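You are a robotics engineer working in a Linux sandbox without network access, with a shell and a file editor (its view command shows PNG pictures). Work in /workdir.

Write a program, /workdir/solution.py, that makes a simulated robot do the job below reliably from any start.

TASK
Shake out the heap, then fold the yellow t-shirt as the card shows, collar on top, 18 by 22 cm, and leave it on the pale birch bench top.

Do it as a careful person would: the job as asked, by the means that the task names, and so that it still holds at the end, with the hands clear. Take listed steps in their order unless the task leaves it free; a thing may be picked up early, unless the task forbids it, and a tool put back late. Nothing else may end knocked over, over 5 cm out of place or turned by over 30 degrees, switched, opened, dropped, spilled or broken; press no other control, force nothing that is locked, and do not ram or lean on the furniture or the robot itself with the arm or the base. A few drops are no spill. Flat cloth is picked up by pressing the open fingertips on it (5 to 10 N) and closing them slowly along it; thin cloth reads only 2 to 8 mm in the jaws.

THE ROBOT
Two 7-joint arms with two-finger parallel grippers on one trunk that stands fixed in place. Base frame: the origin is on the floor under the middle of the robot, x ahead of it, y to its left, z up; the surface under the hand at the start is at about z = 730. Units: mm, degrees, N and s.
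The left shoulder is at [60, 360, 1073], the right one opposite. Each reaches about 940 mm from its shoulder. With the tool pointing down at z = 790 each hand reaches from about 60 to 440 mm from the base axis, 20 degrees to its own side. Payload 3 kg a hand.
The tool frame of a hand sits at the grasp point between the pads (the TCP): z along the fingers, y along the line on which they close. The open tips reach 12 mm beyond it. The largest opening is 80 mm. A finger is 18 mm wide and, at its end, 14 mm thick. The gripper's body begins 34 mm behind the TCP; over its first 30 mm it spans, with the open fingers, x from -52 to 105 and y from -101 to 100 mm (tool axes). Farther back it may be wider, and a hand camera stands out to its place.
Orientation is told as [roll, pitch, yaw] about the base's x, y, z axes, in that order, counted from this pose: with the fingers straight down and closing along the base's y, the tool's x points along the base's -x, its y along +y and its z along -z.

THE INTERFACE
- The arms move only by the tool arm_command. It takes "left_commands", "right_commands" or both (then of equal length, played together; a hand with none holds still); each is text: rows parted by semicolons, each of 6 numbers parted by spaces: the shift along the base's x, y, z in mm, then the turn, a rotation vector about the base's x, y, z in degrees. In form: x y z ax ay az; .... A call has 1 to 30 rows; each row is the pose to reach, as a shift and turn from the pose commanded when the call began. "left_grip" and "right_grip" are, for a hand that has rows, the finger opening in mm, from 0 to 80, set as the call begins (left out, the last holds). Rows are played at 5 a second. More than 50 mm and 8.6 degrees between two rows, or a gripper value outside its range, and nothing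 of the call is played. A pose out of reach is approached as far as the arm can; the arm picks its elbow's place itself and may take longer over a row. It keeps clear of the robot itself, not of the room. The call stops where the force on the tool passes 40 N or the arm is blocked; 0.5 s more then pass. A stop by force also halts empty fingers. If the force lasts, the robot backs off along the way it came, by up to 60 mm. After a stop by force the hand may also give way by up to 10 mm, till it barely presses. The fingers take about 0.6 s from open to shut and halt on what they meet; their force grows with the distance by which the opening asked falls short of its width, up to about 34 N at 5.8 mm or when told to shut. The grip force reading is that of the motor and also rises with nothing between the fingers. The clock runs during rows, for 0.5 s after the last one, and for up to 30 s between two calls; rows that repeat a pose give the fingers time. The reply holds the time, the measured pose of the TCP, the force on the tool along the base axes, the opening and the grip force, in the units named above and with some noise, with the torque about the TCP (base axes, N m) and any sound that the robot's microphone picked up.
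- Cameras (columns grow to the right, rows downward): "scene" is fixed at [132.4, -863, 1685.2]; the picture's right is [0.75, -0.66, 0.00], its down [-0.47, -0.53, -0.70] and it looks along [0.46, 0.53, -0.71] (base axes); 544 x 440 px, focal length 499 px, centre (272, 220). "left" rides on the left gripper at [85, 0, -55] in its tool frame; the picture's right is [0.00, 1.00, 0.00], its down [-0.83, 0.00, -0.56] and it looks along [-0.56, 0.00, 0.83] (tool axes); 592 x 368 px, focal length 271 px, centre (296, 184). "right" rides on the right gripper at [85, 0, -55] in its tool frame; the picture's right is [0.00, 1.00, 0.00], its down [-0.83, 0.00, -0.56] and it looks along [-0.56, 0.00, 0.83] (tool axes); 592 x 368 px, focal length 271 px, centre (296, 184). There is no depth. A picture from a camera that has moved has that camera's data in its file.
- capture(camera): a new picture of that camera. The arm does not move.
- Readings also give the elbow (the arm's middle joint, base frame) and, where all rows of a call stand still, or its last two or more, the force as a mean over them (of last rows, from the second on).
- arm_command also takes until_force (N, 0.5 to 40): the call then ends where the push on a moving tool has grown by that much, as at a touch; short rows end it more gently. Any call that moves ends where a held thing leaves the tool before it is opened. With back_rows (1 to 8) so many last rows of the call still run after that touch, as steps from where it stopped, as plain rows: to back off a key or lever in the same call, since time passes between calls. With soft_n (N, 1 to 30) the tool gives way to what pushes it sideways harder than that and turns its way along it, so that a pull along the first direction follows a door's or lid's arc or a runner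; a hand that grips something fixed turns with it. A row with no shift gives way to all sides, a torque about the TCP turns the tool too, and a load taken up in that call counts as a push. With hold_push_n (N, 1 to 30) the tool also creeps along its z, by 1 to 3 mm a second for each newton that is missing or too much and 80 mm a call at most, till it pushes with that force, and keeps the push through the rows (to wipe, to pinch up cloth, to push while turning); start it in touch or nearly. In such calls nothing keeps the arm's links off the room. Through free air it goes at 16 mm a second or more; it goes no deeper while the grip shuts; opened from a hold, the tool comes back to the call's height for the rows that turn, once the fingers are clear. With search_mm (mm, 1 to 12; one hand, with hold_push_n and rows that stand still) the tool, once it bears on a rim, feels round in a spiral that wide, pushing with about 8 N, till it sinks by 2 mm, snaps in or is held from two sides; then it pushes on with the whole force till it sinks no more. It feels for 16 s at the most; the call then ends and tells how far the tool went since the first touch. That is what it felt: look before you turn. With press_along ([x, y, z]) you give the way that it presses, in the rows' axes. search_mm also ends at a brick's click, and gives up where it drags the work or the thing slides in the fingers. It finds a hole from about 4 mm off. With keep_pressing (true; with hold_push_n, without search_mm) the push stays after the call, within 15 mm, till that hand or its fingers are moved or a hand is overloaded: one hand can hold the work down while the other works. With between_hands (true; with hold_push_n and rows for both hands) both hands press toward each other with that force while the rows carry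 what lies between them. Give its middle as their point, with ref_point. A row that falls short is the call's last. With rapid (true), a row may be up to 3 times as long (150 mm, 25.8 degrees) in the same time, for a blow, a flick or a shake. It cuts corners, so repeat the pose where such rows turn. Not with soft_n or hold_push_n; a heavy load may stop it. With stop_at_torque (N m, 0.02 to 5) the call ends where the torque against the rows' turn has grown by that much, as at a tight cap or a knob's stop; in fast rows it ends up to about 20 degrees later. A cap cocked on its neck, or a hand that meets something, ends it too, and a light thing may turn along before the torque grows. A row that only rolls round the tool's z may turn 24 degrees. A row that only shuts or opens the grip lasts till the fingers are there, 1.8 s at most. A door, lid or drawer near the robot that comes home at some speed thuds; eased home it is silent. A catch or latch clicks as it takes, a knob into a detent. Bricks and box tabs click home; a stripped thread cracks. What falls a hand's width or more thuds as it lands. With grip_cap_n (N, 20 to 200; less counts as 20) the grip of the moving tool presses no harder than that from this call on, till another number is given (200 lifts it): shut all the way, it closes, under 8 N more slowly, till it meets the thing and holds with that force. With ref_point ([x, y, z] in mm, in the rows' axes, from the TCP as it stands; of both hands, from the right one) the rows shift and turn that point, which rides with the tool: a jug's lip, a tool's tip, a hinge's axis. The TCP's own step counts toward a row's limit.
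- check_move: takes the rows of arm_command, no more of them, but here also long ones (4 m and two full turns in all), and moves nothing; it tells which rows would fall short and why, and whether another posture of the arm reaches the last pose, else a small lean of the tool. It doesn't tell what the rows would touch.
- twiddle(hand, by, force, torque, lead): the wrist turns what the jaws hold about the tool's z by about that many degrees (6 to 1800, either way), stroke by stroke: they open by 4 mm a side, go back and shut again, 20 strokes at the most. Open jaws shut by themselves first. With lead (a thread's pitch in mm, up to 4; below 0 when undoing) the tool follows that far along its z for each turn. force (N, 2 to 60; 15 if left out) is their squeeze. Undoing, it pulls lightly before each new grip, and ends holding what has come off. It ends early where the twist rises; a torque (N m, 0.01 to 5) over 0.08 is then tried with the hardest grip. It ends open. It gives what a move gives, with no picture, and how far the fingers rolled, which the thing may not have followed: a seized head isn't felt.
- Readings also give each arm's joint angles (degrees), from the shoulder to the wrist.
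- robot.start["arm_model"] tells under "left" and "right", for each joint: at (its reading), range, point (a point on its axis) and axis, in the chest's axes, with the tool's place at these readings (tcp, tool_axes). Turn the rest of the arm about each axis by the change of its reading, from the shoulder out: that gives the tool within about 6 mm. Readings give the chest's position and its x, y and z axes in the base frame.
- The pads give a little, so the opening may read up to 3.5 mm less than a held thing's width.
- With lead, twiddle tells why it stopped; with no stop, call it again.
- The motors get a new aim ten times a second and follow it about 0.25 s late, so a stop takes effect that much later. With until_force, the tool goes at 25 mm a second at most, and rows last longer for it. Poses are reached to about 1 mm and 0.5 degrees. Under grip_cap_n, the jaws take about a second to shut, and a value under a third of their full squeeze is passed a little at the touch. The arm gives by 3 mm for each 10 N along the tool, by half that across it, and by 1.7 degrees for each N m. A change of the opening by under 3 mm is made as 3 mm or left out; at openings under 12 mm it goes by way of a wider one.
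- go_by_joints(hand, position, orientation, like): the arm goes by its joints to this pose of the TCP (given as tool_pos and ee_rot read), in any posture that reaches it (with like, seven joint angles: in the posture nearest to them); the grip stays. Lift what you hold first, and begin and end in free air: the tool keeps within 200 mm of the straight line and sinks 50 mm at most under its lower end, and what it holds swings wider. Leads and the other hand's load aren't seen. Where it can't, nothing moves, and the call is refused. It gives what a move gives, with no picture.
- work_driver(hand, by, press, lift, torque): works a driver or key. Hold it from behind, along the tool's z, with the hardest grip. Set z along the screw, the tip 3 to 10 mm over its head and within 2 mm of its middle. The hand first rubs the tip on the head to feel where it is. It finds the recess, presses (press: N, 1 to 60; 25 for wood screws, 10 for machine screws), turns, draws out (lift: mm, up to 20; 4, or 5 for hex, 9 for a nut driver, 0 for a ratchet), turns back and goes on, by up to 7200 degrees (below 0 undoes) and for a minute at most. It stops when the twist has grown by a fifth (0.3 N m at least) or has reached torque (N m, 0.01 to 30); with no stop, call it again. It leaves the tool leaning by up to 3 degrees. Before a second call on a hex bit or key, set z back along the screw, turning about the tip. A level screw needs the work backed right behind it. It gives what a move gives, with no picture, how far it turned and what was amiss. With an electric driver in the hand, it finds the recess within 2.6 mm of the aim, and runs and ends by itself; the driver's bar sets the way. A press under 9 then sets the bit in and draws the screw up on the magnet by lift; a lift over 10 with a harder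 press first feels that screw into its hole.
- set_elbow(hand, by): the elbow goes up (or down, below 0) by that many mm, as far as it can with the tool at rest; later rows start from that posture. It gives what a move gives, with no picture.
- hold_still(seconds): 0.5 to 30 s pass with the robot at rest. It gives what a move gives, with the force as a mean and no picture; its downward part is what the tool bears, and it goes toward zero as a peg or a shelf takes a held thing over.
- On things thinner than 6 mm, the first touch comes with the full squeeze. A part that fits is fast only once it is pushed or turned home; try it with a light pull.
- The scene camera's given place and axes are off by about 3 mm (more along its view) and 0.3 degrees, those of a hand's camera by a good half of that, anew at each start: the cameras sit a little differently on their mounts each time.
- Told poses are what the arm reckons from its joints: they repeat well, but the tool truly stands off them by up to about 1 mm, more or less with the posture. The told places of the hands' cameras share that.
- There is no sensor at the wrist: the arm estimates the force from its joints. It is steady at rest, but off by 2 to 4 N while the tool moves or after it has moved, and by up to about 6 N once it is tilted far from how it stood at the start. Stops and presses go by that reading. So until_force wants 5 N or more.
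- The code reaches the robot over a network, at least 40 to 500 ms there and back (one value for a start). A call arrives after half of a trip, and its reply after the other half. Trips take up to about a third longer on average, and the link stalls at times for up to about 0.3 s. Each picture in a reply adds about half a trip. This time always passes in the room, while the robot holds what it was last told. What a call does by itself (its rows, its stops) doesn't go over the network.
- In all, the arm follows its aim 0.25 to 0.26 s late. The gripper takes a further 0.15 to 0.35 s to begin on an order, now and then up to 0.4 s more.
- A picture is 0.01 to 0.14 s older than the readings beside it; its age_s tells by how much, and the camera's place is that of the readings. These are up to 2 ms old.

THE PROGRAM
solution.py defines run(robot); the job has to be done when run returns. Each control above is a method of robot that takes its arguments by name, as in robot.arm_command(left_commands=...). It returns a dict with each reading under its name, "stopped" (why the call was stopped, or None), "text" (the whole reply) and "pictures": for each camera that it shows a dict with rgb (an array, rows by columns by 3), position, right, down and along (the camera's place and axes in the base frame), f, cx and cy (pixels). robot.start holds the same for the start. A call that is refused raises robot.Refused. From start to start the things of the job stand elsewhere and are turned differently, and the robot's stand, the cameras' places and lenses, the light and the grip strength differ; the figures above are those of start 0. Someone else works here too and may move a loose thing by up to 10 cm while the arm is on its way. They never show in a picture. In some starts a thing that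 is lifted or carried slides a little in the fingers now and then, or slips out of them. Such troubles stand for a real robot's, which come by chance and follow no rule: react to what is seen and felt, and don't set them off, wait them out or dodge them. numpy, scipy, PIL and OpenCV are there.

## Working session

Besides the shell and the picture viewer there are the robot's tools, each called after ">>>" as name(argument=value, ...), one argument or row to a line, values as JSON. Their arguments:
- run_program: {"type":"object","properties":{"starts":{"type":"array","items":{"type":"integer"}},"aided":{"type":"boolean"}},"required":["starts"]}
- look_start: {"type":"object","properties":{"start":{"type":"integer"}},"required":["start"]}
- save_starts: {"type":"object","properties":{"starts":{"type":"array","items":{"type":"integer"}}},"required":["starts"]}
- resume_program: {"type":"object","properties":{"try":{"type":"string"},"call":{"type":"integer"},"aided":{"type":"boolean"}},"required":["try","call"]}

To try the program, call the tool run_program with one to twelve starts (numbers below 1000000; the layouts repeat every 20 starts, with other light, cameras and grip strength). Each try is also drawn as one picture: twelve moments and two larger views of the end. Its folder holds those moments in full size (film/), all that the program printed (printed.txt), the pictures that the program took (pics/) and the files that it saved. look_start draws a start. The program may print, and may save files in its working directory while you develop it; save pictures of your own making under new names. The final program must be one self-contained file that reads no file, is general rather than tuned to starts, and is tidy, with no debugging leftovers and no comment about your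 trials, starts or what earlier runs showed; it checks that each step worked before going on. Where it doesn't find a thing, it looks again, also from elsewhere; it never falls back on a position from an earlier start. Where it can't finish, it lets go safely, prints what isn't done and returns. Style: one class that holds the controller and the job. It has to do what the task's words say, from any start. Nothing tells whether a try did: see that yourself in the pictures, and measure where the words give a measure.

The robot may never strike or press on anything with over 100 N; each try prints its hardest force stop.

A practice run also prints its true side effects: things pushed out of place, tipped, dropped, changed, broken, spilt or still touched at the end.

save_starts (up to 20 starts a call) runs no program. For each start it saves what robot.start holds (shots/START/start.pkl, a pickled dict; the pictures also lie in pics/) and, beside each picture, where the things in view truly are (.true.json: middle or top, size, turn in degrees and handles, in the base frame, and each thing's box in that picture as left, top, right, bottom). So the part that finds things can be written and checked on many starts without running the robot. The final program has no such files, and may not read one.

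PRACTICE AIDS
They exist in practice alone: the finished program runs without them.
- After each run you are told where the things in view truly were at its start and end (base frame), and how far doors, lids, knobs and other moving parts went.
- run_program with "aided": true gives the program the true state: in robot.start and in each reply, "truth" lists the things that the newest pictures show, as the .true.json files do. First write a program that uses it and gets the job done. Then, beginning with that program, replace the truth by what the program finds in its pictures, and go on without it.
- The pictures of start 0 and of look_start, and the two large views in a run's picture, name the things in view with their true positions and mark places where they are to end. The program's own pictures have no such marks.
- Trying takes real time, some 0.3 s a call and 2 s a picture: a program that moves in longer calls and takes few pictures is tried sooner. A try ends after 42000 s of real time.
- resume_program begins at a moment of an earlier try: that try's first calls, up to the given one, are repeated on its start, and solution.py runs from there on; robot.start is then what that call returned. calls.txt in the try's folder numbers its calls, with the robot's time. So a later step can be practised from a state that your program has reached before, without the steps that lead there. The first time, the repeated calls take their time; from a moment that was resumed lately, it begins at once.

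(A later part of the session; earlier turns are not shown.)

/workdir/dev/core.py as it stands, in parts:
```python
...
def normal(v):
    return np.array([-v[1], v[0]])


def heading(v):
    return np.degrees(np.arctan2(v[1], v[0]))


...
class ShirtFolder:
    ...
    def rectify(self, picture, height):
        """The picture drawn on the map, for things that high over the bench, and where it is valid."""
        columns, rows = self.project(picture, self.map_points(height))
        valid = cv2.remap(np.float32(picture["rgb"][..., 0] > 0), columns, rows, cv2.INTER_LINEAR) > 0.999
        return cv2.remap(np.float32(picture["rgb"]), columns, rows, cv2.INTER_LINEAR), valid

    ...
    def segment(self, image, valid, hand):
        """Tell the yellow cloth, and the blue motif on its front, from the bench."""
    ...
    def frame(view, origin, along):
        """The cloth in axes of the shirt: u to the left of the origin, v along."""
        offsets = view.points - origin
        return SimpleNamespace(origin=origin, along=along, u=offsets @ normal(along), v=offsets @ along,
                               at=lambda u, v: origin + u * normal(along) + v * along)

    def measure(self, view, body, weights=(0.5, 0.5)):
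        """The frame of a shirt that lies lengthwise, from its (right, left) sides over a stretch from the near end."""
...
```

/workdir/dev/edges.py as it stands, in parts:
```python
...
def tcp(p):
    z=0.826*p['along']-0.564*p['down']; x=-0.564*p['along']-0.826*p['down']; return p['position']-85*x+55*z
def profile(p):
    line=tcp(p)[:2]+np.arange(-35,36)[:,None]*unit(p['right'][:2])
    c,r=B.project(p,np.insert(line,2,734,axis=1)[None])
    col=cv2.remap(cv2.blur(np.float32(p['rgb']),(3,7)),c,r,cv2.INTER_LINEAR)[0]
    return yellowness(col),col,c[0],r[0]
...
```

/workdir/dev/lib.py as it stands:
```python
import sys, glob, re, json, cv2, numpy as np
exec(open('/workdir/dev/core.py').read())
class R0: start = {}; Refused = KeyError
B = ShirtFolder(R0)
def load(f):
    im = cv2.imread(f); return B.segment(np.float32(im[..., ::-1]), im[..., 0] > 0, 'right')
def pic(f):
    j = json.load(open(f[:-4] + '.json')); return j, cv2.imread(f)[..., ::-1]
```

View /workdir/tmp/a.png

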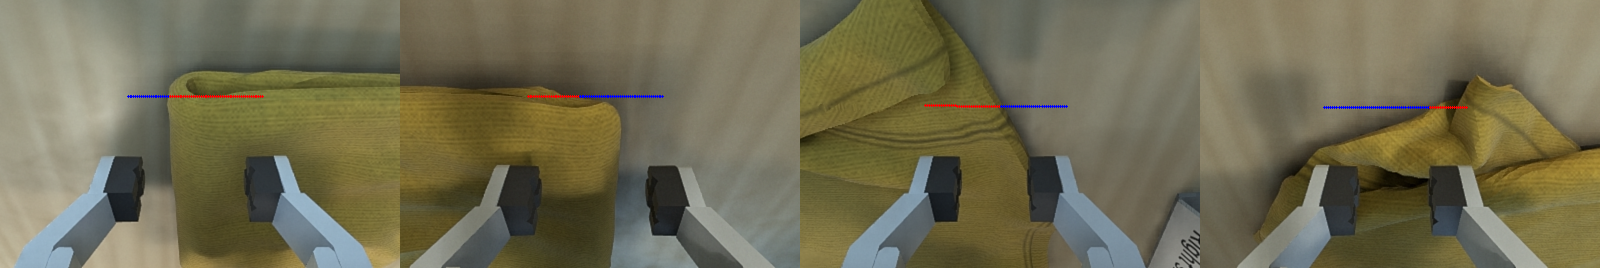

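```bash
cd /workdir; python3 - <<'E'
src=open('/workdir/dev/edges.py').read().split("if __name__")[0]; exec(src)
out=[]
for d in sorted(glob.glob('runs/020_*')):
    fs=sorted(glob.glob(d+'/pics/*.png'),key=lambda f:int(f.split('/')[-1].split('_')[0]))
    sets=[fs[-8:-5]]+([[d+'/pics/'+n+'.png' for n in ('158_right','161_left','162_right')]] if '65000' in d else [])
    for s in sets:
        a,l,r=map(P,s)
        v=B.segment(*B.rectify(a,3),'right'); fr=B.measure(v,(20,180)); 
        v2=B.segment(*B.rectify(a,15),'right'); f2=B.frame(v2,fr.origin,fr.along); m=abs(f2.v-20)<3
        U=[(tcp(p)[:2]-fr.origin)@normal(fr.along) for p in (l,r)]
        print(d[14:],'sides',fr.sides[0].round(),'at15',round(f2.u[m].min()),round(f2.u[m].max()),'tcp',np.round(U[::-1]),'h',round(tcp(l)[2]-743), round(heading(fr.along),1))
        for p in (l,r):
            y,col,c,rr=profile(p); im=p['rgb'][...,::-1].copy()
            for x,b,w in zip(c,rr,y): cv2.circle(im,(int(x),int(b)),1,(0,0,255) if w>0.45 else (255,0,0),-1)
            out.append(im[130:300,200:400])
out+=[out[0]*0]*(-len(out)%8)
cv2.imwrite('tmp/a.png',np.vstack([np.hstack(out[i:i+8]) for i in range(0,len(out),8)]))
E
```

```text
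123006 sides [-88.  87.] at15 -87 86 tcp [-66.  64.] h 49 -1.4
21016 sides [-88.  88.] at15 -86 86 tcp [-66.  65.] h 50 -0.4
234012 sides [-86.  85.] at15 -84 84 tcp [-64.  65.] h 49 -1.1
32017 sides [-90.  90.] at15 -89 88 tcp [-67.  68.] h 50 1.7
345009 sides [-84.  81.] at15 -82 81 tcp [-61.  61.] h 49 4.3
43018 sides [-84.  80.] at15 -81 78 tcp [-60.  60.] h 49 0.2
456013 sides [-84.  84.] at15 -82 83 tcp [-62.  62.] h 48 0.3
54019 sides [-87.  88.] at15 -85 85 tcp [-66.  65.] h 49 4.4
65000 sides [-89.  85.] at15 -87 84 tcp [-65.  66.] h 49 -2.2
65000 sides [-92.  91.] at15 -91 89 tcp [-70.  71.] h 49 2.3
76001 sides [-87.  87.] at15 -85 86 tcp [-64.  66.] h 49 0.6
87002 sides [-83.  85.] at15 -82 84 tcp [-62.  63.] h 49 -3.1
98003 sides [-87.  86.] at15 -85 83 tcp [-64.  64.] h 49 -0.6
```

View /workdir/tmp/a.png

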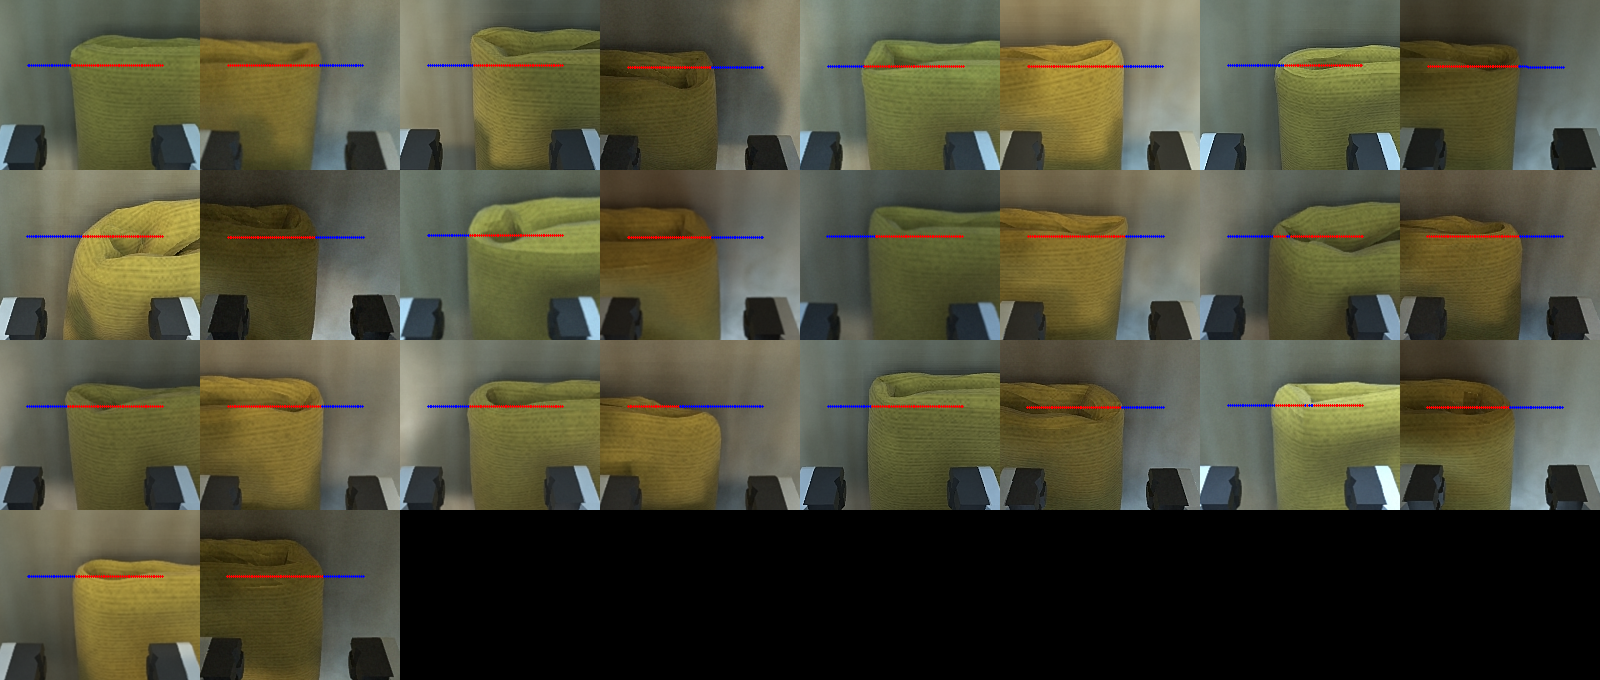

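```bash
cd /workdir; cmp solution.py runs/020_start21016/solution.py && echo "same as tested"; wc -l solution.py; grep -n -i -E "open\(|imwrite|imread|truth|pickle|\.say|start[0-9 ]|trial|debug|test" solution.py; grep -n -E "^(class|def|import|from) |print\(" solution.py; sed -n 10,40p solution.py
```

```text
same as tested
760 solution.py
390:                [-cv2.pointPolygonTest(part, tuple(place), True) for part in others], default=np.inf))
625:            start = self.place(hand)[:2]
627:            ways[hand] = [(self.above(start + (goal - start) * (1 - np.cos(np.pi * k)) / 2,
2:from contextlib import suppress
3:from types import SimpleNamespace
5:import cv2
6:import numpy as np
7:from scipy import ndimage, optimize
8:from scipy.spatial.transform import Rotation
38:def unit(v):
42:def normal(v):
46:def heading(v):
50:def direction(degrees):
54:def turn(roll=0.0, pitch=0.0, yaw=0.0):
58:def yellowness(image):
63:def largest(mask):
68:class ShirtFolder:
615:                print(f"Looking again: {mishap}.")
752:                print("The shirt is folded as the card shows.")
755:                print(f"Beginning again: {mishap}." if tries_left else f"The folding is not done: {mishap}.")
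759:def run(robot):
SIDE = {"left": 1, "right": -1}
OTHER = {"left": "right", "right": "left"}

# One half of the shirt's pattern in mm: (out from the middle, up from the hem).
HEM, ARMPIT, CUFF_LOW, CUFF_TOP = (161, 0), (163, 252), (200, 238), (250, 320)
SHOULDER, NECK, NAPE = (143, 393), (54, 436), (0, 422)
HALF = [HEM, ARMPIT, CUFF_LOW, CUFF_TOP, SHOULDER, NECK]
PATTERN = np.array(HALF + [NAPE] + [(-u, v) for u, v in HALF[::-1]], float)

# The map is the bench seen from above: rows run toward the robot, columns to its right.
MAP_CORNER = np.array([800.0, 540.0])
MAP_SHAPE = (390, 760)
MAP_STEP = 1.5

BENCH = 730.0
TIP = 13.0  # from the TCP to where the fingertips bear
PRESS = 7.0  # N on the cloth while the fingers close
BITE = 20  # how far from an edge the cloth is taken
HEM_PLACE = 280.0  # where the hem is laid, ahead of the robot
NEAR, FAR = 262.0, 695.0  # the fingers come down between the bench's edge and the card
TRIES = 5

# What the card asks for.
WIDTH, LENGTH, TOLERANCE, STICK_OUT, HUMP = 180.0, 220.0, 17.0, 10.0, 17.0
STRIP = WIDTH - 14  # folds widen as the shirt is doubled and turned over
STACK = 23.0  # how thick the folded shirt is where its layers lie flat


def unit(v):
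    return np.asarray(v, float) / max(np.linalg.norm(v), 1e-9)
```

View /workdir/runs/020_start123006/film.png

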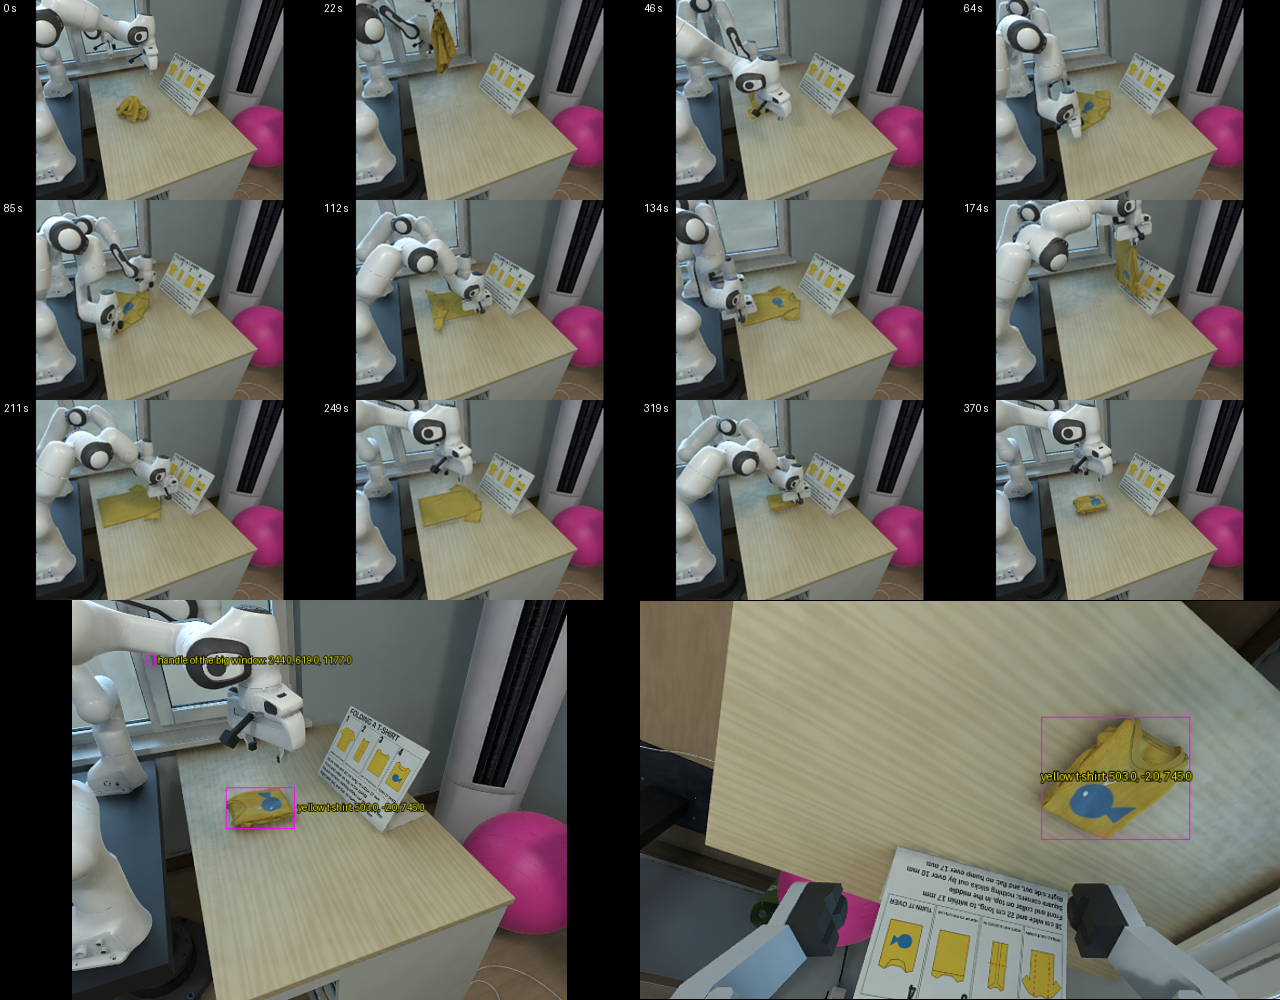

